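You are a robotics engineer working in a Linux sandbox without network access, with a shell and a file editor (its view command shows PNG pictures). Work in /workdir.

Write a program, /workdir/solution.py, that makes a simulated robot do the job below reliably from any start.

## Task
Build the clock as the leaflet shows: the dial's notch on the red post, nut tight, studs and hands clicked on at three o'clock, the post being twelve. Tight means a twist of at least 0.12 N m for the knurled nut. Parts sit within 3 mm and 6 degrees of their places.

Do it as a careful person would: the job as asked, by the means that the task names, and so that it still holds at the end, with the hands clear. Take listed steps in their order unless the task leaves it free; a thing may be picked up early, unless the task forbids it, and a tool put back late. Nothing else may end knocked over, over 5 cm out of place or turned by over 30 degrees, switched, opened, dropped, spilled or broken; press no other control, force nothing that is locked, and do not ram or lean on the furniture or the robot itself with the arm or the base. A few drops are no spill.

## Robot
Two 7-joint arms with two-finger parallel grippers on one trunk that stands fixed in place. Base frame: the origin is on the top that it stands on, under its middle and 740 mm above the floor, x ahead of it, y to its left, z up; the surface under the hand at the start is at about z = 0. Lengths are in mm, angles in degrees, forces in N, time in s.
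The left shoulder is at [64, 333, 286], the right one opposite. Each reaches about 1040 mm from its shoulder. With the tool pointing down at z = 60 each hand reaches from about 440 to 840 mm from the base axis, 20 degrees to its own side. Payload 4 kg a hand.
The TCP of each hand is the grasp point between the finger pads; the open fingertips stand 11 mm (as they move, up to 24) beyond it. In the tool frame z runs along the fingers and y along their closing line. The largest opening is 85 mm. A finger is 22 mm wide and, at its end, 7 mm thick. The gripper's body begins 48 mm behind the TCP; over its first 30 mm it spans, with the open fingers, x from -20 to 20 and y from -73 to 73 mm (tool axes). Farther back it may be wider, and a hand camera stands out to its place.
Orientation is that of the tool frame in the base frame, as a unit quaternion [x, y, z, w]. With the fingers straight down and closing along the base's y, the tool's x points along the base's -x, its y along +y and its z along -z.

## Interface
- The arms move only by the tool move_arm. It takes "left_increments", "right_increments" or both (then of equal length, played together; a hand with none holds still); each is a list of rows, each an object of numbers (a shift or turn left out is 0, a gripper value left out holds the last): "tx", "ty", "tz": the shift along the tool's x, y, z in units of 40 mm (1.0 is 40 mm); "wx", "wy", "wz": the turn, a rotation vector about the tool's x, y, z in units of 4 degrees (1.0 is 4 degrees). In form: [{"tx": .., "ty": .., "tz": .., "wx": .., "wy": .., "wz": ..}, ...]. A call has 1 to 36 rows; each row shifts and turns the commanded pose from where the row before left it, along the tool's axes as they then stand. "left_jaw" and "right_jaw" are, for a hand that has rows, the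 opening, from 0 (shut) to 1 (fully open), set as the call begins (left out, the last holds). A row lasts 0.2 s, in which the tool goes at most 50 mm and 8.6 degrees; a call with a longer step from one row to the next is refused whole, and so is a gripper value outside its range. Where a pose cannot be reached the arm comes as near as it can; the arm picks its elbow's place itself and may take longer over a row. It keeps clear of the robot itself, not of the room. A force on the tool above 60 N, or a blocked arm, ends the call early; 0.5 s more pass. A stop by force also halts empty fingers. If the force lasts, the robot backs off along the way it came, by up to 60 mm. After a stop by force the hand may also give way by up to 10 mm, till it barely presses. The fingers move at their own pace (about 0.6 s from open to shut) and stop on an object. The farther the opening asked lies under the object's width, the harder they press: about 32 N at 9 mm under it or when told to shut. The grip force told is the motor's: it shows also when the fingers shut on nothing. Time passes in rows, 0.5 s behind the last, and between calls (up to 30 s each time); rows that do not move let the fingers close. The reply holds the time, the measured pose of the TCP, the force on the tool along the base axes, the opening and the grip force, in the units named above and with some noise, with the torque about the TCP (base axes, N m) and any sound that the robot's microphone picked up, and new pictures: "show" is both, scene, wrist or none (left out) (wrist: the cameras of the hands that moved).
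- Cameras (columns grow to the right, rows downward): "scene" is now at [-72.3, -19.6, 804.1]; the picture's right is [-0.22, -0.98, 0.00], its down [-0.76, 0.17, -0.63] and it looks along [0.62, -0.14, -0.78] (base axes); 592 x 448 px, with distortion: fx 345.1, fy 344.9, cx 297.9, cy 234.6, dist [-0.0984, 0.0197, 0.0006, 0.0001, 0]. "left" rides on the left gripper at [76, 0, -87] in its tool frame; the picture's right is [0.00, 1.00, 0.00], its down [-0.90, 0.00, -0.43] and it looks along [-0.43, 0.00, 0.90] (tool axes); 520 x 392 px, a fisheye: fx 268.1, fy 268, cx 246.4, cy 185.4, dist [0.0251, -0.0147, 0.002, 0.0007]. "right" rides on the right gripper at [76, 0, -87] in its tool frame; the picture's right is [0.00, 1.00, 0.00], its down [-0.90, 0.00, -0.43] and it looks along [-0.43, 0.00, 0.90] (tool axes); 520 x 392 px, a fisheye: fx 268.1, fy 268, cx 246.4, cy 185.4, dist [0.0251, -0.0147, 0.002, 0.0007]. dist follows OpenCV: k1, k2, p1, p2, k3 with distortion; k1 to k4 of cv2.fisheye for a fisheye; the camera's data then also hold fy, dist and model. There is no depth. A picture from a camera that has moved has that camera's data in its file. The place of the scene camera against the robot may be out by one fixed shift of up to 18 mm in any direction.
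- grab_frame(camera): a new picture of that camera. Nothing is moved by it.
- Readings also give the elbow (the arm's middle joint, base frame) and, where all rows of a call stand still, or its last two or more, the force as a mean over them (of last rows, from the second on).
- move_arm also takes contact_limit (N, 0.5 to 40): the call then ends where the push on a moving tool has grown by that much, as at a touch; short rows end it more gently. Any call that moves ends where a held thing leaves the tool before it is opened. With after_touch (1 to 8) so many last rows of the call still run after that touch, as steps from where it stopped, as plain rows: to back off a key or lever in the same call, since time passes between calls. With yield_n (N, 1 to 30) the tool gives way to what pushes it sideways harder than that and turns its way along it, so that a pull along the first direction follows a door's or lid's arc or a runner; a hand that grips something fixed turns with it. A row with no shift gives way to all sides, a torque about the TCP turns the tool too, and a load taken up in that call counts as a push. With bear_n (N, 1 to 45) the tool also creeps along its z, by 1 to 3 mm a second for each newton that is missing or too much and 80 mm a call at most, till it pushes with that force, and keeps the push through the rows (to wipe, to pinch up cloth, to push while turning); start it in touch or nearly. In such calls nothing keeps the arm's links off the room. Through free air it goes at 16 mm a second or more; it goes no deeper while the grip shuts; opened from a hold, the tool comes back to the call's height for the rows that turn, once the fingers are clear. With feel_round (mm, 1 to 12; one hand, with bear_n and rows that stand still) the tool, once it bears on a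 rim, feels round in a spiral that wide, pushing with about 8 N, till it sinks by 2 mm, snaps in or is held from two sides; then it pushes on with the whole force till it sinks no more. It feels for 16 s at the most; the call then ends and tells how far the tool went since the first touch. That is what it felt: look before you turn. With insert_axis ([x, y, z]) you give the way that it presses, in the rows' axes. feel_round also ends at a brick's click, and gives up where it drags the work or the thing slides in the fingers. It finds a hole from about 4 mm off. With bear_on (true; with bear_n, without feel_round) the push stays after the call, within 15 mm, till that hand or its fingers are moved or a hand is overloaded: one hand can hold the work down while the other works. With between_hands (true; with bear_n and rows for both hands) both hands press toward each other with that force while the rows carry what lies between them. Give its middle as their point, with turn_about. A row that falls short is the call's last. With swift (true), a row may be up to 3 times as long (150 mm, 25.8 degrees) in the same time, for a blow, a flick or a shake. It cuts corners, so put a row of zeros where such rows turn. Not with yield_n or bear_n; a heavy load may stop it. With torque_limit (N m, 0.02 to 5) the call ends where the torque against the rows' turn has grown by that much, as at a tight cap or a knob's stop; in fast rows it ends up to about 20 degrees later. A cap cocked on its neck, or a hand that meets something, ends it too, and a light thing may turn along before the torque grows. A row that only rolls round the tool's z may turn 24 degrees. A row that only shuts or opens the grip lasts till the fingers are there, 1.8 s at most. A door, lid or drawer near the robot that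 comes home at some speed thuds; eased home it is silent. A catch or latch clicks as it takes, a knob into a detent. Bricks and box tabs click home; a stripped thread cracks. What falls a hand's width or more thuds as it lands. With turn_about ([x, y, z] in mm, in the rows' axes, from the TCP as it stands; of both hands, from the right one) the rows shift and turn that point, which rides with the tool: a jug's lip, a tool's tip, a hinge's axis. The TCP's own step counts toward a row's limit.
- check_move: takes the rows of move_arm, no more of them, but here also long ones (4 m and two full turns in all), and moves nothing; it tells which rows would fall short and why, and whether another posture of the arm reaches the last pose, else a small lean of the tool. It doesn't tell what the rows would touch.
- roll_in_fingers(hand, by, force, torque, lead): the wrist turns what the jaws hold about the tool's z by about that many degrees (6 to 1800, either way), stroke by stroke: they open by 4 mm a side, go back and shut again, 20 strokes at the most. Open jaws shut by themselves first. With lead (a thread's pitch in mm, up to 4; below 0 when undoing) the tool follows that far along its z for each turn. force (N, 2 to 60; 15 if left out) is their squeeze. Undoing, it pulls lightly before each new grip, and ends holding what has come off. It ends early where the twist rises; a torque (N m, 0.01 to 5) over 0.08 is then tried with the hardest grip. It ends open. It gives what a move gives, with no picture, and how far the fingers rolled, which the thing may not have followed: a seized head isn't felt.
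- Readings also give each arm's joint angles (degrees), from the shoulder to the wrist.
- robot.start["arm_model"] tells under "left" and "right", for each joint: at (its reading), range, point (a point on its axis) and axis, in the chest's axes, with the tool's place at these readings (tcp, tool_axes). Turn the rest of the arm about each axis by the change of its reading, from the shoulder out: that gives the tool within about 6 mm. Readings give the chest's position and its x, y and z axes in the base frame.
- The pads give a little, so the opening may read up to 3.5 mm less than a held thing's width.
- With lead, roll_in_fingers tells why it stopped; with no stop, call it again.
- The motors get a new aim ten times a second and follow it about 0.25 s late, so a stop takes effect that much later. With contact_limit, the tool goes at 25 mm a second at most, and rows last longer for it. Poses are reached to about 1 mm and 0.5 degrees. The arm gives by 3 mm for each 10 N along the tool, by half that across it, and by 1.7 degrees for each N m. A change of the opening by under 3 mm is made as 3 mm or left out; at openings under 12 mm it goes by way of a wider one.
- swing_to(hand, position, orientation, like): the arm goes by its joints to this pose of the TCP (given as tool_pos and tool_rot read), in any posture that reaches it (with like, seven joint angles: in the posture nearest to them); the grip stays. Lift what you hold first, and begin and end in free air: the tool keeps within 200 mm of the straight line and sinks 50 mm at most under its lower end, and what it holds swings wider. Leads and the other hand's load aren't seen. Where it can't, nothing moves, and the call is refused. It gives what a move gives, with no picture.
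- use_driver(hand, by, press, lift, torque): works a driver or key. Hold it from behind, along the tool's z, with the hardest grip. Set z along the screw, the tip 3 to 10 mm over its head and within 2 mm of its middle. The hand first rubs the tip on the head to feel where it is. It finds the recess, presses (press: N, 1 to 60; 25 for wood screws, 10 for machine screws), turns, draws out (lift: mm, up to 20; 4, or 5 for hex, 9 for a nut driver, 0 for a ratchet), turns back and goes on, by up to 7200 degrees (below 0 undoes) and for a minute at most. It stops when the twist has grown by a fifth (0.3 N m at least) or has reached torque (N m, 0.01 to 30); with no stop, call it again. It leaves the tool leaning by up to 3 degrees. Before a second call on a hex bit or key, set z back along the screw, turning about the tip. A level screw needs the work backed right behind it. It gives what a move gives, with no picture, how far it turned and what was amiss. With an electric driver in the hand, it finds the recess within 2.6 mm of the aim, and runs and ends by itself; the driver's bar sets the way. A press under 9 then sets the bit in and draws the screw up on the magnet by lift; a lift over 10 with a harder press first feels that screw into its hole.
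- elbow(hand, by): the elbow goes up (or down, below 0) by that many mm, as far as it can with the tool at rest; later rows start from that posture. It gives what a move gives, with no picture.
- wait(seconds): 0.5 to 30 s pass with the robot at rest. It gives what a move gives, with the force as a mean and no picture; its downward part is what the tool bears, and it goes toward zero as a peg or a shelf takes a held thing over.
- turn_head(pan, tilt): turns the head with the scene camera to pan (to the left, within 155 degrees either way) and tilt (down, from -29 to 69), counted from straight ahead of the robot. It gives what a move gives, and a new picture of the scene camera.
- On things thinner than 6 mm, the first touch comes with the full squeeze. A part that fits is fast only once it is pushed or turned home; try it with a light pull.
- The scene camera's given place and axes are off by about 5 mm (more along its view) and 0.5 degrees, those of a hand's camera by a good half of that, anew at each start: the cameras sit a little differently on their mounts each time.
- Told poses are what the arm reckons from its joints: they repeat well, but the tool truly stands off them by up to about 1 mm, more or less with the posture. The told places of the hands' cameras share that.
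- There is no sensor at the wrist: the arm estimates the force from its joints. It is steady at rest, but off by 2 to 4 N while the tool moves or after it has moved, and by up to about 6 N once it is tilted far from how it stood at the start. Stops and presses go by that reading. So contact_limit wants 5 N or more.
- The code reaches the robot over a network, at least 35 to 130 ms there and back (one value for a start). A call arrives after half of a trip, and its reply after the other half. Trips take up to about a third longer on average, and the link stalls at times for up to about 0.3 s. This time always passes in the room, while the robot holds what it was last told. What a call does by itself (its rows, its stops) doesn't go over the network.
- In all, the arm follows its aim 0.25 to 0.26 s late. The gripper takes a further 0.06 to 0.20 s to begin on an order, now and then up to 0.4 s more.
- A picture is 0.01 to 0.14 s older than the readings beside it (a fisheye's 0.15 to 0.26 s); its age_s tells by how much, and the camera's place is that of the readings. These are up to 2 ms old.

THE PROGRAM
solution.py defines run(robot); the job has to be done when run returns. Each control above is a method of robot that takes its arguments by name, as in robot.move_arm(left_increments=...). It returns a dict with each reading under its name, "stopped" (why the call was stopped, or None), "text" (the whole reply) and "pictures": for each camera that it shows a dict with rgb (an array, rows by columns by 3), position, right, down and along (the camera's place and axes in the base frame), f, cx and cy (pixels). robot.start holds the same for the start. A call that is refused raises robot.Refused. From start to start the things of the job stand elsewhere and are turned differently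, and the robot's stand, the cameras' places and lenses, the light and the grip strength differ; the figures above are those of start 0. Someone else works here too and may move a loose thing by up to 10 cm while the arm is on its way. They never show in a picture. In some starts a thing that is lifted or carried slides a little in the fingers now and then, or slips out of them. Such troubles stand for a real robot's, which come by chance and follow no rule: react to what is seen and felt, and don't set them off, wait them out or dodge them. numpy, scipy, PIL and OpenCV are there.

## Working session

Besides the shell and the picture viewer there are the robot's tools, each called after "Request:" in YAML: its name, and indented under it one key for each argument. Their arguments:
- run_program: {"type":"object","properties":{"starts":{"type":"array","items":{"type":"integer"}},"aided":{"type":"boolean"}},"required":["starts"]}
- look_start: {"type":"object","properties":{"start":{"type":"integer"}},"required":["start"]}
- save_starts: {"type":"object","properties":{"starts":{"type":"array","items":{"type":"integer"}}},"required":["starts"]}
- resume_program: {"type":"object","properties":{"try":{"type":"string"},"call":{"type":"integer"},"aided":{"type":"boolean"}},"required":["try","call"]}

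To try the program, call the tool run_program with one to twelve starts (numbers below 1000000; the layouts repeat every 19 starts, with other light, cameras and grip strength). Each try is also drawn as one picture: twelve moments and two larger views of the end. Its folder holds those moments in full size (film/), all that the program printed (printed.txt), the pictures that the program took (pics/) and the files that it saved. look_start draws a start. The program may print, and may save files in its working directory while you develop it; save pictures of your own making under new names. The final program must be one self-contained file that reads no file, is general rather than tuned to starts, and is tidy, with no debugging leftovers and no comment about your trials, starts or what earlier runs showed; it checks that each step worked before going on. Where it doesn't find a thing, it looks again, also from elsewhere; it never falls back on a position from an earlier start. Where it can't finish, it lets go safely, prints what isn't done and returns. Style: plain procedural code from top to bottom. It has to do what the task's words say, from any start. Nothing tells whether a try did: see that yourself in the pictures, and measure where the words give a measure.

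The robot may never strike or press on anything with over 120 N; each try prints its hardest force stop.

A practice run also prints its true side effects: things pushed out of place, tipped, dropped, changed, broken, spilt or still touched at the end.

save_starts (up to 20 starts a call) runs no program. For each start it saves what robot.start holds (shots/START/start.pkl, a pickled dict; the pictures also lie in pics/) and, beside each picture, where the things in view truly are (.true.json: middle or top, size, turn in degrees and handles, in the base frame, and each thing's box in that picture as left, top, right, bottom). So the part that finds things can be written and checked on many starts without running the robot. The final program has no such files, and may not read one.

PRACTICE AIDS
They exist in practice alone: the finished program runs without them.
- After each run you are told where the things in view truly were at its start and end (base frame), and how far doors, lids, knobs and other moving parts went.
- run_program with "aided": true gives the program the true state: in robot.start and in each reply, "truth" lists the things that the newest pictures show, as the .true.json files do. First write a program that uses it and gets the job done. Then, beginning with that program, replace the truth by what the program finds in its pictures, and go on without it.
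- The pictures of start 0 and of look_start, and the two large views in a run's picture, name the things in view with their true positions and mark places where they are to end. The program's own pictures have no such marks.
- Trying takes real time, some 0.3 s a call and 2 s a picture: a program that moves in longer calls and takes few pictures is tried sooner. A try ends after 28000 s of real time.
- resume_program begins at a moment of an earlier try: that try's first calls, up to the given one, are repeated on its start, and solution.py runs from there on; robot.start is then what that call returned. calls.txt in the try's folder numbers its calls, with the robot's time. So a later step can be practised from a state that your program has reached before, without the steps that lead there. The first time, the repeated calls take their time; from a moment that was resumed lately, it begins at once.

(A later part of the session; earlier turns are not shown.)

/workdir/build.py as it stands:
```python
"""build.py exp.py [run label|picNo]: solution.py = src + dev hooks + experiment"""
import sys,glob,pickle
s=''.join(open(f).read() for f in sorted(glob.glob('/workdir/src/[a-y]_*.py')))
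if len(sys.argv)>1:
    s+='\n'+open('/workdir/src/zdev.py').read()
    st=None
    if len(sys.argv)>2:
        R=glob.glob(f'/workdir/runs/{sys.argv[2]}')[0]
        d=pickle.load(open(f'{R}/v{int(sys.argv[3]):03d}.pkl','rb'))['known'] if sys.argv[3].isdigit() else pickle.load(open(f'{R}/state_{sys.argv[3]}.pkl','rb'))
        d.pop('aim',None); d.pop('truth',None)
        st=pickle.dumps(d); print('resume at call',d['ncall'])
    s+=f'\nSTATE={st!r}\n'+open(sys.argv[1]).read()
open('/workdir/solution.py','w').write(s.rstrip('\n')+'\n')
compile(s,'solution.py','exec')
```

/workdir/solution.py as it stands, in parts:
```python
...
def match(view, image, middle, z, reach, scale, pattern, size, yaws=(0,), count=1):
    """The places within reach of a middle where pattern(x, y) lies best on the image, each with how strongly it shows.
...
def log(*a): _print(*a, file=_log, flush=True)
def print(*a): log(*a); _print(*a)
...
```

```bash
cd /workdir && cat src/g_steps.py src/h_turn.py src/y_run.py src/zdev.py full.py lg3.sh
```

```text
# ---------------------------------------------------------------- the other parts, in the leaflet's order

BUSH = ring(4, BUSH_TOP, 18.5, count=20)
FREE_WAYS = (0, 180, 90, 270, 45, 135, 225, 315)


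def across(way):
    """The tool's yaw across a direction of the clock, the one of the two that suits the wrist better."""
    return min(known["jig"][3] + way + np.array([90, -90]), key=lambda yaw: abs(roll_of(yaw, known["jig"]) - 180))


def height_at(name, seat, way=0.0):
    """Measures a part that stands over its seat, from where the tool is: its place, and the share of its outline."""
    view = look()
    track_jig(view)
    place = np.r_[to_base(known["jig"], seat), known["jig"][3] + way]
    turns = np.arange(-14, 15, 2) if name in HANDS else [0]
    start = clearest(name, view, [place + [0, 0, rise, angle] for rise in range(-1, 20) for angle in turns])
    seen, share = measure(name, [view], start, 3.0, 0.4)
    log("  height", name, seen - place, share)
    return seen - place, share


def fit_movement():
    hints, seat = [], [0, 0, SEAT["movement"]]
    for _ in range(6):
        fetched = fetch("movement", hints, seat, (0, 90, 180, 270))
        if fetched is None:
            continue
        grip, position, rotation = fetched
        if approach(position + 9 * UP, rotation):
            shift(-11 * UP, step=1.5, contact_limit=6)
        log("  movement at", pose()[0] - position)
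        let_go(grip, 12, 100)
        jig = known["jig"]
        views = close_views(at(jig, SEAT["movement"]))
        track_jig(views[0])
        jig = known["jig"]
        body, share = fit_place(views, darkness, box(28.3, 28.3, 16, 9), np.r_[at(jig, SEAT["movement"] + 2), jig[3]], [3, 3, 4, 4], (7, 4, 3, 2))
        shaft, shown = fit_place(views, yellowness, BUSH, np.r_[at(body, 0), 0], [2, 2, 0, 0])
        log("  movement seat", body - jig, share, shaft - jig, shown)
        if share > 0.6 and apart(body, jig) < 2 and body[2] < SEAT["movement"] + 1 and apart(shaft, jig) < 2.5:
            known["rim"] = JIG_RIM - np.r_[to_local(jig, shaft[:3]), 0, 0]
            known["jig"] = np.r_[shaft[:3], jig[3]]
            return
        hints[:] = [body]
    raise Trouble("the movement doesn't sit in the jig")


def thread_on(name, hints):
    """Lowers a washer or the nut over the shaft and lets go of it.

    Gives the height at which it left the fingers, or None where it never got to the shaft."""
    seat = [0, 0, SEAT[name]]
    ways = sorted(FREE_WAYS, key=lambda way: abs(roll_of(known["jig"][3] + way, known["jig"]) - 180))
    fetched = fetch(name, hints, seat, ways)
    for attempt in range(4):
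        if fetched is None:
            return None
        grip, position, rotation = fetched
        last = SEAT[name] + 1.3 - min(grip["tips"], 0)
        approach(position + (last - SEAT[name]) * UP, rotation, np.array([SHAFT_TOP + 9, SHAFT_TOP + 3, 79.5, 72.5, last]) - last, limit=5)
        reached = SEAT[name] + pose()[0][2] - position[2]
        log("  threaded to", reached, pose()[0] - position)
        if holding(grip) and name != "rubber washer" and (75 if name == "nut" else BUSH_TOP - 2) < reached < 80:
            feel_in(8)
            reached = SEAT[name] + pose()[0][2] - position[2]
        if reached < 80 or not holding(grip) or attempt == 3:
            break
        goal = bring_over(grip, seat, ways)
        fetched = None if goal is None else (grip, *goal)
    let_go(grip, 10, 115)
    return reached


def settle(top):
    """Presses a washer down the shaft with the fingertips; gives how far above its proper top they come to rest."""
    for roll in (180, 130, 230, 90):
        sight_jig()
        rest = press_home(known["jig"], bearing(known["jig"]) + roll, 0, 11, top, 5)
        if rest < 1.3:
            return rest
    raise Trouble("a washer is stuck on the shaft")


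def fit_washer(name):
    hints, top = [], SEAT[name] + (2.8 if name == "rubber washer" else 1.6)
    for _ in range(16):
        reached = thread_on(name, hints)
        if reached is not None and (reached < SEAT[name] + 6 or settle(top) > -0.9 or reached < SHAFT_TOP - 3):
            return
    raise Trouble("the %s isn't on the shaft" % name)


def screw_down():
    """Rolls the nut down its thread until it resists with more than the twist asked for. False where it never does."""
    for _ in range(7):
        sight_jig()
        approach(at(known["jig"], SEAT["nut"] + 4 + tip_reach(16)), known["aim"]["right"][1], (16, 8, 0))
        reply = command("roll_in_fingers", hand="right", by=1800, force=20, torque=0.18, lead=0.75)
        known["aim"]["right"] = pose()
        move(at(pose()[0], 118), step=8, still=2)
        if "torque asked" in str(reply["stopped"]):
            return True
    return False


def fit_nut():
    hints = []
    for _ in range(12):
        if thread_on("nut", hints) is None:
            continue
        error, share = height_at("nut top", [0, 0, SEAT["nut"]])
        if share > 0.4 and error[2] < 10 and screw_down():
            error, share = height_at("nut top", [0, 0, SEAT["nut"]])
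            if error[2] < 2.5:
                return
    raise Trouble("the nut isn't tight")


def snapped():
    """Whether more parts have clicked on, and not popped off again, than had been counted before."""
    return known["clicks"] > known["counted"]


def feel_in(push):
    """Feels the held part off a rim and into its seat."""
    shift(STILL, still=3, bear_n=push, feel_round=2.5, insert_axis=[float(value) for value in -UP @ pose()[1]])
    known["aim"]["right"] = pose()


def push_down(lowest, most):
    """Pushes down step by step, giving way sideways, until something clicks, the force is too much or the tool is at its lowest."""
    rest = force()
    for _ in range(16):
        load = force() - rest
        if snapped() or load[2] > most or pose()[0][2] < lowest:
            break
        shift(at(np.clip(0.15 * load, -0.8, 0.8), -2.5), still=1)


def lower_in(position, rotation, lifts):
    """Lowers the held part to just over the pose that seats it. False where it stays on the rim of its seat."""
    known["counted"] = known["clicks"]
    approach(position + 2 * UP, rotation, lifts, limit=5)
    log("  lowered to", pose()[0] - position)
    if 3.5 < pose()[0][2] - position[2] < 8:
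        feel_in(9)
        log("  felt to", pose()[0] - position)
    return pose()[0][2] - position[2] <= 3.5


def press_home(point, yaw, lean, opening, top, most=40):
    """Presses on a part with the fingertips, either side of what stands in its middle, until it clicks or resists.

    Gives how far above the part's proper top they got to."""
    rotation, known["counted"] = downward(yaw, lean), known["clicks"]
    position = at(point, top) - tip_reach(opening) * rotation[:, 2]
    start = max(position[2] + 22, 113)
    travel(at(position, start), yaw, lean, height=pose()[0][2], jaw=opening)
    approach(position, rotation, (start - position[2], start - position[2] - 3, 0), limit=6)
    if most < 8 and pose()[0][2] > position[2] + 4:
        feel_in(8)
    push_down(position[2] - 3, most)
    rest = pose()[0][2] - position[2]
    log("  pressed to", pose()[0] - position, force(), snapped())
    move(at(position, start + 3), step=8)
    set_jaw(26)
    return rest


def place_part(name, hints, seat, ways, lifts):
    """Fetches a stud or a hand and lowers it into its seat. Gives the grip and the pose that seats it, or None."""
    fetched = fetch(name, hints, seat, ways)
    for _ in range(4):
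        if fetched is None or lower_in(*fetched[1:], lifts):
            return fetched
        goal = bring_over(fetched[0], seat, ways)
        fetched = None if goal is None else (fetched[0], *goal)
    raise Trouble("the %s doesn't go into its seat" % name)


def fit_stud(way):
    hints, seat = [], HOLE_RADIUS * heading(way) + SEAT["stud"] * UP
    for _ in range(16):
        placed = place_part("stud", hints, seat, way + np.array(FREE_WAYS[:2] if way == 0 else FREE_WAYS), (16, 10, 5, 0))
        if placed is None:
            continue
        grip, position, rotation = placed
        push_down(position[2] - 1.5, 22)
        log("  pushed to", pose()[0] - position, force(), snapped())
        let_go(grip, 8, 115)
        if not snapped():
            press_stud(way)
        if snapped():
            known["studded"].append(way)
            return
        hints[:] = [to_base(known["jig"], seat)]
    raise Trouble("a stud isn't clicked in")


def press_stud(way):
    """Presses on the stud in a hole with the shut fingers, turned so that they miss the red post."""
    point = to_base(known["jig"], HOLE_RADIUS * heading(way))
    yaw = bearing(point) + 180 if way else across(way)
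    press_home(point, yaw, lean_for(point), 0, SEAT["stud"] + 8, 32)


def fit_studs():
    for way in sorted((0, 90, 180, 270), key=lambda way: way == spare_hole()):
        fit_stud(way)
    for way in known["studded"]:
        if known["clicks"] < 4:
            sight_jig()
            press_stud(way)
    if known["clicks"] < 4:
        raise Trouble("a stud has come loose")


def fit_hand(name):
    hints, seat, way = [], [0, 0, SEAT[name]], -90 if name == "hour hand" else 0
    for _ in range(6):
        placed = place_part(name, hints, seat, [way], np.array([SHAFT_TOP + 8, SHAFT_TOP + 2.5, SEAT[name] + 2]) - SEAT[name] - 2)
        if placed is None:
            continue
        grip, position, rotation = placed
        push_down(position[2] - 1.5, 26)
        log("  pushed to", pose()[0] - position, force(), snapped())
        let_go(grip, 10, 130)
        error, share = height_at(name, seat, way)
        for _ in range(2):
            if not snapped() and share > 0.4 and abs(error[3]) < 3.5 and error[2] < 4:
                press_home(known["jig"], across(way), 0, 14, SEAT[name] + 5.5)
                error, share = height_at(name, seat, way)
        if snapped():
            return
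        hints[:] = [to_base(known["jig"], seat)]
    raise Trouble("the %s isn't clicked on" % name)


# ---------------------------------------------------------------- parts that lie wrong

def spare_hole():
    """The way of the hole that studs are stood up in, and which is filled last: towards the rack, and not at the post."""
    return min((90, 180, 270), key=lambda way: abs(wrap(known["jig"][3] + way - known["board"][3] + 30)))


def free_spot(grip, lean, views):
    """The tool's pose that sets the held part down on a free patch of the board, leaning by so much."""
    board, options = known["board"], []
    brass = brass_around(views, to_base(board, [230, -40, 0]), 170)
    obstacles = np.vstack([fixed_obstacles(), brass[::3]])
    middle = grip["offset"] + 4 * UP @ grip["pose"][1]
    for u, v, roll in product(range(130, 200, 15), range(-110, 21, 15), (105, 117, 90, 75)):
        point = to_base(board, [u, v, BOARD[4] + 7])
        rotation = downward(bearing(point) + roll, lean)
        position = point - rotation @ middle
        room = min(clearance(obstacles, position, rotation, 12, 24), np.hypot(*(obstacles - point).T[:2]).min() - 22)
        options.append((min(room, 10) - abs(v + 50) / 100 - abs(roll - 105) / 30, room, position, rotation, point))
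    best = max(options, key=lambda option: option[0])
    log("  free spot", best[1], to_local(board, best[4]), yaw_of(best[3]) - board[3])
    return best[2:]


def lay_down(grip, lean):
    """Sets the held part down on the board with the tool at this lean; gives the point where it lies."""
    travel(to_base(known["board"], [210, -40, 170]), known["board"][3] + 90)
    position, rotation, point = free_spot(grip, lean, [look()])
    travel(position + 35 * UP, yaw_of(rotation), lean)
    if holding(grip):
        approach(position - 1.5 * UP, rotation, (14, 7, 0), limit=5)
        set_jaw(PARTS[grip["kind"]]["width"] + 4)
        set_jaw(PARTS[grip["kind"]]["width"] + 10)
        shift(30 * UP, step=6)
    return at(point, BOARD[4])


def stand_stud(grip):
    """Turns a stud that was picked up lying, and drops its pin into the dial's nearest hole; gives that point."""
    seat = HOLE_RADIUS * heading(spare_hole()) + SEAT["stud"] * UP
    upright = dict(kind="stud", lean=-86, yaw=0.0, offset=grip["offset"] + 6 * UP @ grip["pose"][1] + [-4, 0, 0])
    rotation = downward(bearing(to_base(known["jig"], seat)) + 108, upright["lean"])
    travel(to_base(known["jig"], seat + 25 * UP) - rotation @ upright["offset"], yaw_of(rotation), upright["lean"])
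    if holding(grip):
        view = look()
        track_jig(view)
        check_grip(upright, view)
        position = to_base(known["jig"], seat) - rotation @ upright["offset"]
        lower_in(position, rotation, (14, 8, 5, 0))
        log("  stood at", pose()[0] - position)
        set_jaw(20)
        shift(30 * UP, step=6)
    return to_base(known["jig"], seat)


def turn_over(kind, place, loose):
    """Gives a stud or a nut that lies wrong a quarter turn, or moves it to where there is room for that.

    Gives the place to look for it at afterwards."""
    grip = choose_grasp(kind, place, loose, place[3] + np.arange(0, 360, PARTS[kind]["turns"] or 10), (-7, -6, -8))
    cramped = grip["room"] < -0.5
    if cramped:
        grip = choose_grasp(kind, place, loose)
    if not pick_up(grip, place):
        return place
    if cramped:
        return lay_down(grip, grip["lean"])
    return stand_stud(grip) if kind == "lying stud" else lay_down(grip, -66)


# ---------------------------------------------------------------- the job

STEPS = [("movement", fit_movement), ("rubber washer", lambda: fit_washer("rubber washer")), ("dial", fit_dial),
         ("brass washer", lambda: fit_washer("brass washer")), ("nut", fit_nut), ("studs", fit_studs),
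         ("hour hand", lambda: fit_hand("hour hand")), ("minute hand", lambda: fit_hand("minute hand"))]


def survey():
    """Moves the left arm out of the way, brings the right one into its working posture and measures the bench."""
    move([330, 220, 380], hand="left")
    take_posture()
    find_board()
    find_jig()
    measure_board()


def withdraw():
    """Sets down on the board whatever the hand still holds, and takes the hand away from the clock."""
    position, rotation = known["aim"]["right"] = pose()
    move(at(position, max(position[2], TRAVEL_Z)), step=8)
    if "board" not in known:
        return
    if gap() > 2 and known["reply"]["right_grip_force"] > 2:
        patch = to_base(known["board"], [160, -40, TRAVEL_Z])
        move(patch)
        move(at(patch, 15), step=5, contact_limit=6)
        set_jaw(gap() + 10)
        move(patch, step=8)
    travel(to_base(known["board"], [200, 0, 280]), known["board"][3] + 45, jaw=85)


def run(robot):
    known.clear()
    known.update(robot=robot, reply=robot.start, clicks=0, counted=0, misses=0, fitted=[], studded=[], mount={"right": np.zeros(6), "scene": np.zeros(6)})
    known["aim"] = {hand: pose(hand) for hand in ("left", "right")}
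    try:
        survey()
        for name, step in STEPS:
            step()
            known["fitted"].append(name)
        print("The clock is built.")
    except (Trouble, robot.Refused) as trouble:
        print("Stopped: %s. Not done: %s." % (trouble, ", ".join(name for name, _ in STEPS if name not in known["fitted"])))
    try:
        withdraw()
    except (Trouble, robot.Refused) as trouble:
        print("The hand could not be withdrawn: %s." % trouble)
# ---- development hooks
import pickle as _pk, sys as _sys
np.set_printoptions(linewidth=200, suppress=True, precision=2)
_look, _command, _print = look, command, print
_log = open("log.txt", "w")
def log(*a): _print(*a, file=_log, flush=True)
def print(*a): log(*a); _print(*a)
def _state(): return {k: x for k, x in known.items() if k not in ("robot", "reply")}
def _truth(r):
    if "truth" in r: known["truth"] = r["truth"]
def tru(name):
    return [t for t in known.get("truth", []) if t["name"] == name]
def look(camera="right"):
    r = known["robot"].grab_frame(camera=camera); _truth(r)
    v = view_of(r["pictures"][camera], camera)
    n = known["npic"] = known.get("npic", 0) + 1
    d = {k: x for k, x in v.items() if k not in ("image", "free")}
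    known["ncall"] = known.get("ncall", 0) + 1
    d["known"] = _state()
    d["who"] = [_sys._getframe(i).f_code.co_name for i in (1, 2)]
    _pk.dump(d, open("v%03d.pkl" % n, "wb"))
    log("   [%d] pic %d %s %s" % (known["ncall"], n, camera, d["who"]))
    if "truth" in r: open("truth.txt", "a").write("pic %d: %s\n" % (n, "; ".join("%s %s y%s t%s" % (t["name"], t["centre"], t["yaw"], t["tilt"]) for t in r["truth"] if t["name"] not in ("leaflet", "clock work board"))))
    return v
def command(name, **a):
    known["ncall"] = known.get("ncall", 0) + 1
    r = _command(name, **a)
    h = "left" if ("left_increments" in a or a.get("hand") == "left") else "right"
    opts = {k.replace("_increments", "").replace("contact_limit", "cl"): (len(x) if k.endswith("increments") else (round(x, 2) if isinstance(x, float) else x)) for k, x in a.items() if k not in ("position", "orientation", "like") and x is not None}
    extra = {k: x for k, x in r.items() if not k.startswith(("left", "right", "chest", "head", "stopped")) and k not in ("text", "pictures", "t", "stopped", "truth")}
    e = pose(h)[0] - known["aim"][h][0]
    log("   [%d] t%.0f %s%s p%s e%s F%s g%s/%s %s %s" % (known["ncall"], r["t"], "" if name == "move_arm" else name, str(opts).replace("'", ""), r[h + "_tool_pos"], np.round(e, 1), r[h + "_ft_force"], r[h + "_finger_gap"], r[h + "_grip_force"], (r["stopped"] or "")[:250], str(extra)[:500] if extra else ""))
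    open("texts.txt", "a").write("[%d] %s\n" % (known["ncall"], r["text"]))
    return r
def mark(label):
    _pk.dump(_state(), open("state_%s.pkl" % label, "wb")); log("== mark", label, "call", known.get("ncall", 0))
def begin(robot, path=None):
    known.update(robot=robot, reply=robot.start, clicks=0, counted=0, misses=0, fitted=[], studded=[], mount={c: np.zeros(6) for c in ("left", "right", "scene")})
    known["aim"] = {h: pose(h) for h in ("left", "right")}
    _truth(robot.start)
    if path:
        known.update(_pk.loads(path))
def true_offset(place):
    T = [np.array(t["centre"]) - place[:3] for t in known.get("truth", [])]
    return min(T, key=lambda d: np.hypot(*d[:2]) + 0.3 * abs(d[2] - 5)) if T else np.zeros(3)
def run(robot):
    begin(robot,STATE)
    import traceback
    try:
        if STATE is None: survey(); mark('survey')
        for name, step in STEPS:
            if name in known['fitted']: continue
            step(); known["fitted"].append(name); mark(name.replace(' ','_'))
        print('all done')
    except Trouble as trouble:
        print("Stopped:", trouble, known['fitted'])
    except Exception:
        print(traceback.format_exc()[-900:])
    withdraw()
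#!/bin/bash
# compact recovery log
./lg.sh "$@" | grep "DROP\|found\|grasp\|drag\|threaded\|Stopped\|mark\|left the\|candidates\|heard" | grep -v snap | sed "s/'offset'.*'tips'/'tips'/; s/'entry'.*'room'/'room'/; s/'//g; s/  */ /g; s/\(\.[0-9][0-9]\)[0-9]*/\1/g" | cut -c1-${W:-150}
```

```bash
cd /workdir && cat > final.py <<'EOF'
"""final.py: solution.py = src without the development log lines"""
import glob,re,ast
s=''.join(open(f).read() for f in sorted(glob.glob('/workdir/src/[a-y]_*.py')))
s=''.join(l for l in s.splitlines(True) if not re.match(r'\s*log\(',l))
assert 'log(' not in s.replace('np.log(','') and 'true_offset' not in s and 'truth' not in s
s=re.sub(r'\n{4,}','\n\n\n',s).rstrip('\n')+'\n'
open('/workdir/solution.py','w').write(s)
tree=ast.parse(s)
# unused locals / unknown names
import builtins
top={n.name for n in tree.body if isinstance(n,(ast.FunctionDef,ast.ClassDef))}
for n in tree.body:
    if isinstance(n,ast.Assign):
        top|={x.id for t in n.targets for x in ast.walk(t) if isinstance(x,ast.Name)}
    if isinstance(n,(ast.Import,ast.ImportFrom)): top|={a.asname or a.name for a in n.names}
loads={x.id for x in ast.walk(tree) if isinstance(x,ast.Name) and isinstance(x.ctx,ast.Load)}
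print('unused top:',top-loads-{'run'})
for f in tree.body:
    if isinstance(f,ast.FunctionDef):
        st={x.id for x in ast.walk(f) if isinstance(x,ast.Name) and isinstance(x.ctx,ast.Store)}|{x.arg for x in ast.walk(f) if isinstance(x,ast.arg)}|{x.name for x in ast.walk(f) if isinstance(x,(ast.FunctionDef,ast.ExceptHandler)) and x is not f and x.name}
        ld={x.id for x in ast.walk(f) if isinstance(x,ast.Name) and isinstance(x.ctx,ast.Load)}
        un=st-ld-{'_'}; bad=ld-st-top-set(dir(builtins))
        if un or bad: print(f.name,'unused',un,'unknown',bad)
print(len(s.splitlines()),'lines; longest',max(map(len,s.splitlines())))
EOF
python final.py
```

```text
unused top: set()
fit_movement unused {'shown'} unknown set()
fit_stud unused {'rotation'} unknown set()
fit_hand unused {'rotation'} unknown set()
withdraw unused {'rotation'} unknown set()
1540 lines; longest 154
```

Request:
run_program:
  starts: [74,75,76,77,78,80,81,82]

```text
start 74: the program ran to its end; ended at 732 s after 433 calls; force stops 0; side effects: none; picture: runs/038_start74/film.png
truly, at the start (base frame, mm): clock jig middle [603.0, -392.0, 38.0], turned 132.0 degrees; clock movement middle [619.0, -204.0, 30.0], turned -47.0 degrees; rubber washer middle [536.0, -111.0, 17.0], turned 135.0 degrees; poured dial middle [790.0, -523.0, 39.0], turned 100.0 degrees; brass washer middle [501.0, -76.0, 17.0], turned 135.0 degrees; knurled nut middle [526.0, -260.0, 10.0], turned -131.0 degrees; hour stud middle [461.0, -181.0, 13.0], turned 131.0 degrees; hour stud middle [406.0, -152.0, 13.0], turned -146.0 degrees; hour stud middle [462.0, -107.0, 13.0], turned -55.0 degrees; hour stud middle [419.0, -50.0, 13.0], turned 21.0 degrees; hour hand middle [458.0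, -249.0, 21.0], turned 135.0 degrees; minute hand middle [412.0, -281.0, 21.0], turned 45.0 degrees; leaflet middle [407.0, -577.0, 133.0], turned 141.0 degrees; clock work board middle [646.0, -349.0, 18.0], turned 135.0 degrees
truly, at the end (base frame, mm): clock jig middle [604.0, -392.0, 38.0], turned 132.0 degrees; clock movement middle [607.0, -387.0, 60.0], turned 132.0 degrees; rubber washer middle [608.0, -387.0, 54.0], turned 8.0 degrees; poured dial middle [608.0, -387.0, 58.0], turned 132.0 degrees; brass washer middle [608.0, -387.0, 62.0], turned -35.0 degrees; knurled nut middle [607.0, -387.0, 66.0], turned -145.0 degrees; hour stud middle [557.0, -434.0, 62.0], turned 134.0 degrees; hour stud middle [654.0, -439.0, 62.0], turned -64.0 degrees; hour stud middle [659.0, -341.0, 62.0], turned 119.0 degrees; hour stud middle [562.0, -336.0, 62.0], turned -86.0 degrees; hour hand middle [598.0, -377.0, 74.0], turned 132.0 degrees; minute hand middle [590.0, -404.0, 81.0], turned 133.0 degrees; clock work board middle [646.0, -349.0, 18.0], turned 135.0 degrees; leaflet middle [407.0, -577.0, 133.0], turned 141.0 degrees
The clock is built.

start 75: the program ran to its end; ended at 703 s after 364 calls; force stops 0; side effects: none; picture: runs/038_start75/film.png
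truly, at the start (base frame, mm): clock jig middle [723.0, -323.0, 38.0], turned -51.0 degrees; clock movement middle [395.0, -189.0, 30.0], turned 134.0 degrees; rubber washer middle [557.0, -143.0, 17.0], turned 135.0 degrees; poured dial middle [808.0, -556.0, 39.0], turned 100.0 degrees; brass washer middle [522.0, -108.0, 17.0], turned 135.0 degrees; knurled nut middle [561.0, -230.0, 10.0], turned -77.0 degrees; hour stud middle [520.0, -165.0, 13.0], turned 176.0 degrees; hour stud middle [537.0, -107.0, 13.0], turned -51.0 degrees; hour stud middle [504.0, -142.0, 13.0], turned 63.0 degrees; hour stud middle [400.0, -92.0, 7.0], turned 133.0 degrees; hour hand middle [477.0, -280.0, 21.0], turned 135.0 degrees; minute hand middle [432.0, -312.0, 21.0], turned 45.0 degrees; leaflet middle [493.0, -642.0, 133.0], turned 127.0 degrees; clock work board middle [665.0, -382.0, 18.0], turned 135.0 degrees
truly, at the end (base frame, mm): clock jig middle [723.0, -323.0, 38.0], turned -51.0 degrees; clock movement middle [717.0, -327.0, 60.0], turned 129.0 degrees; rubber washer middle [718.0, -328.0, 54.0], turned 8.0 degrees; poured dial middle [717.0, -327.0, 58.0], turned -51.0 degrees; brass washer middle [718.0, -327.0, 62.0], turned -11.0 degrees; knurled nut middle [717.0, -327.0, 66.0], turned -111.0 degrees; hour stud middle [771.0, -284.0, 62.0], turned 174.0 degrees; hour stud middle [760.0, -381.0, 62.0], turned 28.0 degrees; hour stud middle [663.0, -370.0, 62.0], turned 51.0 degrees; hour stud middle [674.0, -273.0, 62.0], turned 30.0 degrees; hour hand middle [727.0, -339.0, 74.0], turned -51.0 degrees; minute hand middle [736.0, -312.0, 81.0], turned -51.0 degrees; clock work board middle [665.0, -382.0, 18.0], turned 135.0 degrees; leaflet middle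 [493.0, -642.0, 133.0], turned 127.0 degrees
The clock is built.

start 76: the program ran to its end; ended at 176 s after 111 calls; force stops 0; side effects: none; picture: runs/038_start76/film.png
truly, at the start (base frame, mm): clock jig middle [583.0, -328.0, 38.0], turned 134.0 degrees; clock movement middle [527.0, -117.0, 30.0], turned -41.0 degrees; rubber washer middle [498.0, -69.0, 17.0], turned 134.0 degrees; poured dial middle [744.0, -485.0, 39.0], turned 99.0 degrees; brass washer middle [464.0, -33.0, 17.0], turned 134.0 degrees; knurled nut middle [523.0, -193.0, 10.0], turned 104.0 degrees; hour stud middle [431.0, -137.0, 13.0], turned -152.0 degrees; hour stud middle [543.0, -53.0, 13.0], turned 35.0 degrees; hour stud middle [491.0, -30.0, 13.0], turned 170.0 degrees; hour stud middle [474.0, 3.0, 13.0], turned 62.0 degrees; hour hand middle [417.0, -204.0, 21.0], turned 134.0 degrees; minute hand middle [371.0, -236.0, 21.0], turned 44.0 degrees; leaflet middle [471.0, -609.0, 133.0], turned 138.0 degrees; clock work board middle [603.0, -309.0, 18.0], turned 134.0 degrees
truly, at the end (base frame, mm): clock jig middle [583.0, -328.0, 38.0], turned 134.0 degrees; clock movement middle [588.0, -324.0, 60.0], turned 134.0 degrees; rubber washer middle [588.0, -324.0, 54.0], turned 21.0 degrees; poured dial middle [744.0, -485.0, 39.0], turned 99.0 degrees; brass washer middle [464.0, -33.0, 17.0], turned 134.0 degrees; knurled nut middle [523.0, -193.0, 10.0], turned 104.0 degrees; hour stud middle [432.0, -137.0, 13.0], turned -152.0 degrees; hour stud middle [543.0, -53.0, 13.0], turned 35.0 degrees; hour stud middle [491.0, -30.0, 13.0], turned 170.0 degrees; hour stud middle [474.0, 3.0, 13.0], turned 62.0 degrees; hour hand middle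 [417.0, -204.0, 21.0], turned 134.0 degrees; minute hand middle [371.0, -236.0, 21.0], turned 44.0 degrees; clock work board middle [603.0, -309.0, 18.0], turned 134.0 degrees
Stopped: a washer is stuck on the shaft. Not done: rubber washer, dial, brass washer, nut, studs, hour hand, minute hand.

start 77: the program ran to its end; ended at 892 s after 495 calls; force stops 0; side effects: none; picture: runs/038_start77/film.png
truly, at the start (base frame, mm): clock jig middle [618.0, -343.0, 38.0], turned 137.0 degrees; clock movement middle [368.0, -83.0, 30.0], turned -152.0 degrees; rubber washer middle [522.0, -108.0, 17.0], turned 135.0 degrees; poured dial middle [773.0, -521.0, 39.0], turned 100.0 degrees; brass washer middle [486.0, -72.0, 17.0], turned 135.0 degrees; knurled nut middle [551.0, -241.0, 10.0], turned -134.0 degrees; hour stud middle [552.0, -92.0, 13.0], turned -133.0 degrees; hour stud middle [498.0, -137.0, 13.0], turned -16.0 degrees; hour stud middle [404.0, -145.0, 13.0], turned 29.0 degrees; hour stud middle [392.0, -8.0, 7.0], turned -125.0 degrees; hour hand middle [442.0, -244.0, 21.0], turned 135.0 degrees; minute hand middle [396.0, -277.0, 21.0], turned 45.0 degrees; leaflet middle [446.0, -555.0, 133.0], turned 135.0 degrees; clock work board middle [629.0, -346.0, 18.0], turned 135.0 degrees
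truly, at the end (base frame, mm): clock jig middle [618.0, -343.0, 38.0], turned 137.0 degrees; clock movement middle [621.0, -338.0, 60.0], turned 47.0 degrees; rubber washer middle [621.0, -338.0, 54.0], turned 14.0 degrees; poured dial middle [621.0, -338.0, 58.0], turned 137.0 degrees; brass washer middle [621.0, -339.0, 62.0], turned -1.0 degrees; knurled nut middle [621.0, -338.0, 66.0], turned -124.0 degrees; hour stud middle [574.0, -389.0, 62.0], turned -138.0 degrees; hour stud middle [672.0, -385.0, 62.0], turned -24.0 degrees; hour stud middle [668.0, -288.0, 62.0], turned -153.0 degrees; hour stud middle [570.0, -292.0, 62.0], turned -93.0 degrees; hour hand middle [611.0, -328.0, 74.0], turned 136.0 degrees; minute hand middle [605.0, -356.0, 81.0], turned 137.0 degrees; clock work board middle [630.0, -346.0, 18.0], turned 135.0 degrees; leaflet middle [446.0, -555.0, 133.0], turned 135.0 degrees
The clock is built.

start 78: the program ran to its end; ended at 776 s after 435 calls; force stops 0; side effects: none; picture: runs/038_start78/film.png
truly, at the start (base frame, mm): clock jig middle [591.0, -340.0, 38.0], turned 134.0 degrees; clock movement middle [660.0, -219.0, 30.0], turned 134.0 degrees; rubber washer middle [506.0, -80.0, 17.0], turned 134.0 degrees; poured dial middle [752.0, -496.0, 39.0], turned 99.0 degrees; brass washer middle [471.0, -44.0, 17.0], turned 134.0 degrees; knurled nut middle [501.0, -218.0, 10.0], turned -46.0 degrees; hour stud middle [540.0, -121.0, 13.0], turned 57.0 degrees; hour stud middle [446.0, -63.0, 13.0], turned -2.0 degrees; hour stud middle [476.0, -16.0, 13.0], turned 156.0 degrees; hour stud middle [364.0, -87.0, 13.0], turned -26.0 degrees; hour hand middle [425.0, -216.0, 21.0], turned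 134.0 degrees; minute hand middle [379.0, -247.0, 21.0], turned 44.0 degrees; leaflet middle [472.0, -616.0, 133.0], turned 141.0 degrees; clock work board middle [611.0, -320.0, 18.0], turned 134.0 degrees
truly, at the end (base frame, mm): clock jig middle [591.0, -340.0, 38.0], turned 134.0 degrees; clock movement middle [595.0, -336.0, 60.0], turned -46.0 degrees; rubber washer middle [595.0, -337.0, 54.0], turned 15.0 degrees; poured dial middle [595.0, -337.0, 58.0], turned 134.0 degrees; brass washer middle [595.0, -337.0, 62.0], turned 4.0 degrees; knurled nut middle [595.0, -336.0, 66.0], turned -86.0 degrees; hour stud middle [547.0, -287.0, 62.0], turned -30.0 degrees; hour stud middle [645.0, -289.0, 62.0], turned 172.0 degrees; hour stud middle [545.0, -385.0, 62.0], turned 83.0 degrees; hour stud middle [643.0, -387.0, 62.0], turned 57.0 degrees; hour hand middle [518.0, -166.0, 9.0], turned 132.0 degrees; minute hand middle [379.0, -247.0, 21.0], turned 44.0 degrees; clock work board middle [611.0, -320.0, 18.0], turned 134.0 degrees
Stopped: the hour hand doesn't go into its seat. Not done: hour hand, minute hand.

start 80: the program ran to its end; ended at 1032 s after 609 calls; force stops 0; side effects: none; picture: runs/038_start80/film.png
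truly, at the start (base frame, mm): clock jig middle [645.0, -472.0, 38.0], turned 135.0 degrees; clock movement middle [680.0, -309.0, 30.0], turned 43.0 degrees; rubber washer middle [557.0, -214.0, 17.0], turned 135.0 degrees; poured dial middle [808.0, -627.0, 39.0], turned 100.0 degrees; brass washer middle [522.0, -178.0, 17.0], turned 135.0 degrees; knurled nut middle [602.0, -361.0, 10.0], turned -148.0 degrees; hour stud middle [578.0, -266.0, 13.0], turned 80.0 degrees; hour stud middle [539.0, -174.0, 13.0], turned 161.0 degrees; hour stud middle [509.0, -224.0, 13.0], turned -88.0 degrees; hour stud middle [475.0, -177.0, 13.0], turned -171.0 degrees; hour hand middle [477.0, -351.0, 21.0], turned 135.0 degrees; minute hand middle [432.0, -383.0, 21.0], turned 45.0 degrees; leaflet middle [425.0, -639.0, 133.0], turned 140.0 degrees; clock work board middle [665.0, -452.0, 18.0], turned 135.0 degrees
truly, at the end (base frame, mm): clock jig middle [645.0, -473.0, 38.0], turned 135.0 degrees; clock movement middle [649.0, -468.0, 60.0], turned -135.0 degrees; rubber washer middle [649.0, -468.0, 54.0], turned 174.0 degrees; poured dial middle [649.0, -468.0, 58.0], turned 135.0 degrees; brass washer middle [649.0, -468.0, 62.0], turned 173.0 degrees; knurled nut middle [649.0, -468.0, 66.0], turned -114.0 degrees; hour stud middle [601.0, -517.0, 62.0], turned 81.0 degrees; hour stud middle [698.0, -420.0, 62.0], turned -7.0 degrees; hour stud middle [698.0, -517.0, 62.0], turned 35.0 degrees; hour stud middle [601.0, -419.0, 62.0], turned 97.0 degrees; hour hand middle [639.0, -457.0, 74.0], turned 134.0 degrees; minute hand middle [632.0, -484.0, 81.0], turned 132.0 degrees; clock work board middle [665.0, -452.0, 18.0], turned 135.0 degrees; leaflet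 middle [425.0, -639.0, 133.0], turned 140.0 degrees
The clock is built.

start 81: the program ran to its end; ended at 733 s after 422 calls; force stops 0; side effects: none; picture: runs/038_start81/film.png
truly, at the start (base frame, mm): clock jig middle [653.0, -436.0, 38.0], turned -129.0 degrees; clock movement middle [718.0, -252.0, 30.0], turned 122.0 degrees; rubber washer middle [592.0, -179.0, 17.0], turned 135.0 degrees; poured dial middle [843.0, -592.0, 39.0], turned 100.0 degrees; brass washer middle [557.0, -143.0, 17.0], turned 135.0 degrees; knurled nut middle [614.0, -288.0, 10.0], turned -87.0 degrees; hour stud middle [511.0, -260.0, 13.0], turned 140.0 degrees; hour stud middle [622.0, -151.0, 13.0], turned 108.0 degrees; hour stud middle [486.0, -226.0, 13.0], turned -39.0 degrees; hour stud middle [527.0, -118.0, 13.0], turned 17.0 degrees; hour hand middle [513.0, -315.0, 21.0], turned 135.0 degrees; minute hand middle [467.0, -348.0, 21.0], turned 45.0 degrees; leaflet middle [514.0, -680.0, 133.0], turned 138.0 degrees; clock work board middle [700.0, -417.0, 18.0], turned 135.0 degrees
truly, at the end (base frame, mm): clock jig middle [653.0, -436.0, 38.0], turned -129.0 degrees; clock movement middle [648.0, -432.0, 60.0], turned 51.0 degrees; rubber washer middle [647.0, -432.0, 54.0], turned 28.0 degrees; poured dial middle [648.0, -432.0, 58.0], turned -129.0 degrees; knurled nut middle [648.0, -432.0, 66.0], turned -128.0 degrees; hour stud middle [692.0, -378.0, 62.0], turned -29.0 degrees; hour stud middle [701.0, -476.0, 62.0], turned -161.0 degrees; hour stud middle [604.0, -485.0, 62.0], turned -28.0 degrees; hour stud middle [595.0, -388.0, 62.0], turned -68.0 degrees; hour hand middle [639.0, -443.0, 74.0], turned -129.0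 degrees; minute hand middle [666.0, -447.0, 81.0], turned -129.0 degrees; clock work board middle [700.0, -417.0, 18.0], turned 135.0 degrees; leaflet middle [514.0, -680.0, 133.0], turned 138.0 degrees
The clock is built.

start 82: the program ran to its end; ended at 860 s after 497 calls; force stops 0; side effects: none; picture: runs/038_start82/film.png
truly, at the start (base frame, mm): clock jig middle [639.0, -385.0, 38.0], turned 135.0 degrees; clock movement middle [621.0, -163.0, 30.0], turned -171.0 degrees; rubber washer middle [549.0, -127.0, 17.0], turned 135.0 degrees; poured dial middle [803.0, -538.0, 39.0], turned 100.0 degrees; brass washer middle [513.0, -92.0, 17.0], turned 135.0 degrees; knurled nut middle [523.0, -245.0, 10.0], turned -86.0 degrees; hour stud middle [535.0, -187.0, 13.0], turned 91.0 degrees; hour stud middle [424.0, -190.0, 13.0], turned -129.0 degrees; hour stud middle [520.0, -153.0, 13.0], turned 124.0 degrees; hour stud middle [398.0, -114.0, 13.0], turned -101.0 degrees; hour hand middle [470.0, -264.0, 21.0], turned 135.0 degrees; minute hand middle [425.0, -297.0, 21.0], turned 45.0 degrees; leaflet middle [400.0, -553.0, 133.0], turned 135.0 degrees; clock work board middle [659.0, -364.0, 18.0], turned 135.0 degrees
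truly, at the end (base frame, mm): clock jig middle [639.0, -385.0, 38.0], turned 136.0 degrees; clock movement middle [643.0, -380.0, 60.0], turned 46.0 degrees; rubber washer middle [643.0, -381.0, 54.0], turned 26.0 degrees; poured dial middle [643.0, -381.0, 58.0], turned 135.0 degrees; brass washer middle [643.0, -381.0, 62.0], turned -7.0 degrees; knurled nut middle [643.0, -380.0, 66.0], turned -153.0 degrees; hour stud middle [595.0, -332.0, 62.0], turned 171.0 degrees; hour stud middle [692.0, -430.0, 62.0], turned -44.0 degrees; hour stud middle [594.0, -430.0, 62.0], turned 101.0 degrees; hour stud middle [692.0, -333.0, 62.0], turned 60.0 degrees; hour hand middle [633.0, -370.0, 74.0], turned 136.0 degrees; minute hand middle [626.0, -397.0, 81.0], turned 135.0 degrees; clock work board middle [659.0, -364.0, 18.0], turned 135.0 degrees; leaflet middle [400.0, -553.0, 133.0], turned 135.0 degrees
The clock is built.
```

```bash
cd /workdir && cp solution.py sol_038.py && python build.py full.py && cat lg.sh lg2.sh && ls runs/038_start76 runs/038_start78 && tail -50 runs/038_start76/calls.txt | cut -c1-200
```

```text
#!/bin/bash
# lg.sh run [from-regex] [to-regex] : the log without plain moves
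f=runs/$1/log.txt
sed -n "/${2:-.}/,/${3:-zzzz}/p" $f | grep -v "^   \[[0-9]*\] t[0-9]* {right: [0-9]*\(, right_jaw: [0-9.]*\)\?} .*g[0-9./]*  *$" | grep -v "^   \[[0-9]*\] pic" | sed 's/; the commanded pose is now the measured one//; s/stopped in row \([0-9]*\) (right hand)/STOP\1/; s/the right tool went since the first touch/went/' | cut -c1-${W:-190}
#!/bin/bash
# lg2.sh run [from] [to]: only the measurements and the stops
./lg.sh "$@" | grep -v "cl: [0-9]*} .*g[0-9./]*  *$" | grep -v "^  track\|^  candidates" | sed 's/: the force on the tool changed.*//; s/insert_axis: \[[^]]*\]//' 
runs/038_start76:
calls.txt
film
film.png
pics
printed.txt
solution.py

runs/038_start78:
calls.txt
film
film.png
pics
printed.txt
solution.py
62 100.6 s grab_frame
63 101.4 s move_arm
64 102.6 s move_arm
65 104.6 s move_arm
66 105.8 s move_arm
67 107.6 s move_arm
68 109.0 s move_arm
69 110.8 s move_arm
70 112.2 s move_arm
71 112.3 s grab_frame
72 113.7 s move_arm
73 114.5 s move_arm
74 115.5 s move_arm
75 118.7 s move_arm
76 119.7 s move_arm
77 120.7 s move_arm
78 122.5 s move_arm
79 124.0 s move_arm
80 125.3 s move_arm
81 125.5 s grab_frame
82 128.3 s move_arm
83 129.1 s move_arm
84 130.1 s move_arm
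85 133.3 s move_arm
86 134.3 s move_arm
87 135.3 s move_arm
88 137.1 s move_arm
89 138.7 s move_arm
90 140.7 s move_arm
91 140.8 s grab_frame
92 143.6 s move_arm
93 144.4 s move_arm
94 145.4 s move_arm
95 148.9 s move_arm
96 149.9 s move_arm
97 150.9 s move_arm
98 152.7 s move_arm
99 154.1 s move_arm
100 156.9 s move_arm
101 157.0 s grab_frame
102 160.6 s move_arm
103 161.4 s move_arm
104 162.4 s move_arm
105 165.6 s move_arm
106 166.6 s move_arm
107 167.6 s move_arm
108 169.4 s move_arm
109 171.0 s move_arm
110 172.0 s move_arm
111 175.4 s move_arm
```

Request:
run_program:
  starts: [76,78]
  aided: true

```text
start 76: the program ran to its end; ended at 808 s after 471 calls; force stops 0; side effects: none; picture: runs/039_start76/film.png
truly, at the start (base frame, mm): clock jig middle [583.0, -328.0, 38.0], turned 134.0 degrees; clock movement middle [527.0, -117.0, 30.0], turned -41.0 degrees; rubber washer middle [498.0, -69.0, 17.0], turned 134.0 degrees; poured dial middle [744.0, -485.0, 39.0], turned 99.0 degrees; brass washer middle [464.0, -33.0, 17.0], turned 134.0 degrees; knurled nut middle [523.0, -193.0, 10.0], turned 104.0 degrees; hour stud middle [431.0, -137.0, 13.0], turned -152.0 degrees; hour stud middle [543.0, -53.0, 13.0], turned 35.0 degrees; hour stud middle [491.0, -30.0, 13.0], turned 170.0 degrees; hour stud middle [474.0, 3.0, 13.0], turned 62.0 degrees; hour hand middle [417.0, -204.0, 21.0], turned 134.0 degrees; minute hand middle [371.0, -236.0, 21.0], turned 44.0 degrees; leaflet middle [471.0, -609.0, 133.0], turned 138.0 degrees; clock work board middle [603.0, -309.0, 18.0], turned 134.0 degrees
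truly, at the end (base frame, mm): clock jig middle [583.0, -329.0, 38.0], turned 134.0 degrees; clock movement middle [588.0, -325.0, 60.0], turned 134.0 degrees; rubber washer middle [587.0, -326.0, 54.0], turned -4.0 degrees; poured dial middle [588.0, -325.0, 58.0], turned 134.0 degrees; brass washer middle [588.0, -325.0, 62.0], turned 11.0 degrees; knurled nut middle [588.0, -325.0, 66.0], turned 45.0 degrees; hour stud middle [638.0, -278.0, 62.0], turned 33.0 degrees; hour stud middle [636.0, -375.0, 62.0], turned 119.0 degrees; hour stud middle [538.0, -373.0, 62.0], turned 165.0 degrees; hour stud middle [540.0, -276.0, 62.0], turned -54.0 degrees; hour hand middle [578.0, -315.0, 74.0], turned 133.0 degrees; minute hand middle [570.0, -341.0, 81.0], turned 133.0 degrees; clock work board middle [604.0, -309.0, 18.0], turned 134.0 degrees
all done

start 78: the program ran to its end; ended at 727 s after 385 calls; force stops 0; side effects: none; picture: runs/039_start78/film.png
truly, at the start (base frame, mm): clock jig middle [591.0, -340.0, 38.0], turned 134.0 degrees; clock movement middle [660.0, -219.0, 30.0], turned 134.0 degrees; rubber washer middle [506.0, -80.0, 17.0], turned 134.0 degrees; poured dial middle [752.0, -496.0, 39.0], turned 99.0 degrees; brass washer middle [471.0, -44.0, 17.0], turned 134.0 degrees; knurled nut middle [501.0, -218.0, 10.0], turned -46.0 degrees; hour stud middle [540.0, -121.0, 13.0], turned 57.0 degrees; hour stud middle [446.0, -63.0, 13.0], turned -2.0 degrees; hour stud middle [476.0, -16.0, 13.0], turned 156.0 degrees; hour stud middle [364.0, -87.0, 13.0], turned -26.0 degrees; hour hand middle [425.0, -216.0, 21.0], turned 134.0 degrees; minute hand middle [379.0, -247.0, 21.0], turned 44.0 degrees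; leaflet middle [472.0, -616.0, 133.0], turned 141.0 degrees; clock work board middle [611.0, -320.0, 18.0], turned 134.0 degrees
truly, at the end (base frame, mm): clock jig middle [591.0, -340.0, 38.0], turned 134.0 degrees; clock movement middle [594.0, -336.0, 60.0], turned -46.0 degrees; rubber washer middle [594.0, -336.0, 54.0], turned 18.0 degrees; poured dial middle [594.0, -335.0, 58.0], turned 134.0 degrees; brass washer middle [594.0, -336.0, 62.0], turned 8.0 degrees; knurled nut middle [594.0, -336.0, 66.0], turned -83.0 degrees; hour stud middle [546.0, -286.0, 62.0], turned -29.0 degrees; hour stud middle [644.0, -288.0, 62.0], turned 172.0 degrees; hour stud middle [545.0, -384.0, 62.0], turned 73.0 degrees; hour stud middle [642.0, -385.0, 62.0], turned 58.0 degrees; hour hand middle [585.0, -325.0, 74.0], turned 132.0 degrees; minute hand middle [577.0, -352.0, 81.0], turned 135.0 degrees; clock work board middle [611.0, -320.0, 18.0], turned 134.0 degrees
all done
```

```bash
cd /workdir && ls runs/038_start76/pics | head -80 | tr '\n' ' '; echo; ls runs/038_start76/film; sed -n 40,62p runs/038_start76/calls.txt | tr '\n' ';'; echo; ./lg2.sh 039_start76 "mark movement" "mark rubber"; ./lg2.sh 039_start78 "mark studs" "mark hour"; cat mont.py
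```

```text
000_left.json 000_left.png 000_right.json 000_right.png 000_scene.json 000_scene.png 005_scene.json 005_scene.png 008_right.json 008_right.png 010_right.json 010_right.png 013_right.json 013_right.png 015_right.json 015_right.png 018_right.json 018_right.png 020_right.json 020_right.png 022_right.json 022_right.png 025_right.json 025_right.png 027_right.json 027_right.png 030_right.json 030_right.png 040_right.json 040_right.png 042_right.json 042_right.png 053_right.json 053_right.png 055_right.json 055_right.png 057_right.json 057_right.png 060_right.json 060_right.png 062_right.json 062_right.png 065_right.json 065_right.png 075_right.json 075_right.png 077_right.json 077_right.png 088_right.json 088_right.png 100_right.json 100_right.png 112_right.json 112_right.png 124_right.json 124_right.png 
00_0s.png
01_12s.png
02_32s.png
03_45s.png
04_64s.png
05_75s.png
06_93s.png
07_105s.png
08_125s.png
09_141s.png
10_166s.png
11_176s.png
40 70.9 s move_arm;41 75.5 s move_arm;42 75.6 s grab_frame;43 77.0 s move_arm;44 77.1 s grab_frame;45 79.5 s move_arm;46 79.7 s grab_frame;47 81.4 s move_arm;48 81.5 s grab_frame;49 83.0 s move_arm;50 83.1 s grab_frame;51 86.8 s move_arm;52 86.9 s grab_frame;53 87.7 s move_arm;54 88.9 s move_arm;55 90.1 s move_arm;56 91.5 s move_arm;57 93.1 s move_arm;58 96.9 s move_arm;59 98.5 s move_arm;60 98.6 s grab_frame;61 100.5 s move_arm;62 100.6 s grab_frame;
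== mark movement call 44
  found rubber washer [499.16 -69.49  14.78   0.  ] 1.0
  grasp {'lean': 0, 'yaw': 310.0, 'offset': [0.0, 0.0, 21.0], 'tips': -3, 'entry': [0.0, -0.0, 0.0], 'squeeze': 3, 'room': 5.2, 'opening': 32} -50.00000000000001
  last look [-0.51  0.53  0.    0.    0.    0.  ] 0.9285714285714286
  in hand rubber washer [-2.22  0.  ] 0.42857142857142855 true -1.1370334964369477
   [67] t107 {right: 7, cl: 5} p[588.0, -324.8, 91.6] e[ 0.4  0.2 14.9] F[-0.4, 1.0, -0.2] g21.8/7.7 STOP4
  threaded to 70.79756645936857 [ 0.7   0.43 18.8 ]
  pressed to [ 0.23 -0.3   1.1 ] [-1.3 -0.5  9.7] False
== mark rubber_washer call 79
== mark studs call 325
  found hour hand [ 434.4  -226.29   17.21  133.95    0.     -1.39] 0.9
  grasp {'lean': 0, 'yaw': 0.0, 'offset': [0.0, 0.0, 25.5], 'tips': 1.2, 'entry': [-0.0, 0.0, 0.0], 'squeeze': 9, 'room': 50.0, 'opening': 22} -226.05347723519918
  last look [ 0.71 -0.01  0.    0.02  0.    0.  ] 0.9555555555555556
  in hand hour hand [0.35 1.45] 0.4857142857142857 true 14.381301391899061
  lowered to [-0.03  0.03  1.7 ]
   [352] t680 {right: 2} p[594.8, -335.3, 96.1] e[ 1.9 -0.3 12.5] F[-4.3, 0.7, 23.0] g12.1/34.1  {'heard': 'snap'}
  pushed to [ 0.17  0.23 -0.5 ] [-4.3  0.7 23. ] True
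  height hour hand [ 0.1   0.09  0.31 -2.13] 0.8888888888888888
== mark hour_hand call 355
import sys, cv2, numpy as np
def mont(files,out,cols=3,scale=1.0):
    ims=[cv2.imread(f) if isinstance(f,str) else f for f in files]
    h=max(i.shape[0] for i in ims); w=max(i.shape[1] for i in ims)
    rows=(len(ims)+cols-1)//cols
    M=np.zeros((rows*h,cols*w,3),np.uint8)
    for k,i in enumerate(ims):
        M[k//cols*h:k//cols*h+i.shape[0],k%cols*w:k%cols*w+i.shape[1]]=i
        if isinstance(files[k],str): cv2.putText(M,files[k][-28:],(k%cols*w+3,k//cols*h+12),0,0.4,(0,255,255),1)
    if scale!=1: M=cv2.resize(M,None,fx=scale,fy=scale,interpolation=cv2.INTER_CUBIC if scale>1 else cv2.INTER_AREA)
    cv2.imwrite(out,M)
if __name__=='__main__':
    mont(sys.argv[4:],sys.argv[1],int(sys.argv[2]),float(sys.argv[3]))
```

```bash
cd /workdir && for r in runs/03[3-9]_start*; do [ -f $r/log.txt ] && awk -v r=$r '/== mark movement/{s="R"} /== mark dial/{s="B"} /== mark rubber|== mark brass/{s=""} s!="" && /threaded to|pressed to/{printf "%s %s:%s | ", (f++==0?r:""), s, substr($0,3,40)} END{print ""}' $r/log.txt; done | sed 's/threaded to \([0-9]*\.[0-9]\)[0-9]* \[[^|]*/T\1 /g; s/pressed to/P/g; s/  */ /g' | cut -c1-220
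```

```text
runs/033_start58 R:T53.7 | B:T63.0 | 
runs/033_start59 R:T78.9 | R:P [ 0.72 -0.43 -0.2 ] [-0.1 0. | 
runs/033_start61 R:T53.3 | B:T61.8 | 


runs/036_start62 R:T56.5 | B:T64.6 | 
runs/036_start63 R:T70.8 | R:P [ 0.59 -0.29 0. ] [-4. 0. | B:T70.5 | 
runs/036_start64 R:T55.7 | B:T71.0 | 
runs/036_start65 R:T56.5 | B:T70.9 | 
runs/036_start67 R:T56.5 | B:T65.1 | 
runs/036_start68 R:T55.9 | B:T65.2 | 
runs/036_start69 R:T68.6 | R:P [-0.21 0.31 0.1 ] [-3.1 0. | B:T71.8 | 
runs/036_start70 R:T61.3 | R:P [0.27 0.11 0.3 ] [-1. -0.3 | B:T71.3 | 
runs/036_start71 R:T56.2 | B:T64.6 | 
runs/036_start72 R:T56.3 | B:T65.4 | 
runs/036_start73 R:T56.2 | B:T65.2 | 



runs/037_start58 R:T53.3 | B:T62.3 | 
runs/037_start59 R:T53.3 | B:T62.4 | 
runs/037_start61 R:T72.4 | R:P [-0.2 -0.29 -0.7 ] [-1. -0. | B:T62.3 | 
runs/039_start76 R:T70.7 | R:P [ 0.23 -0.3 1.1 ] [-1.3 -0. | B:T78.1 | B:P [0.75 0.37 1. ] [-2.9 1.5 | 
runs/039_start78 R:T55.9 | B:T70.0 | 
```

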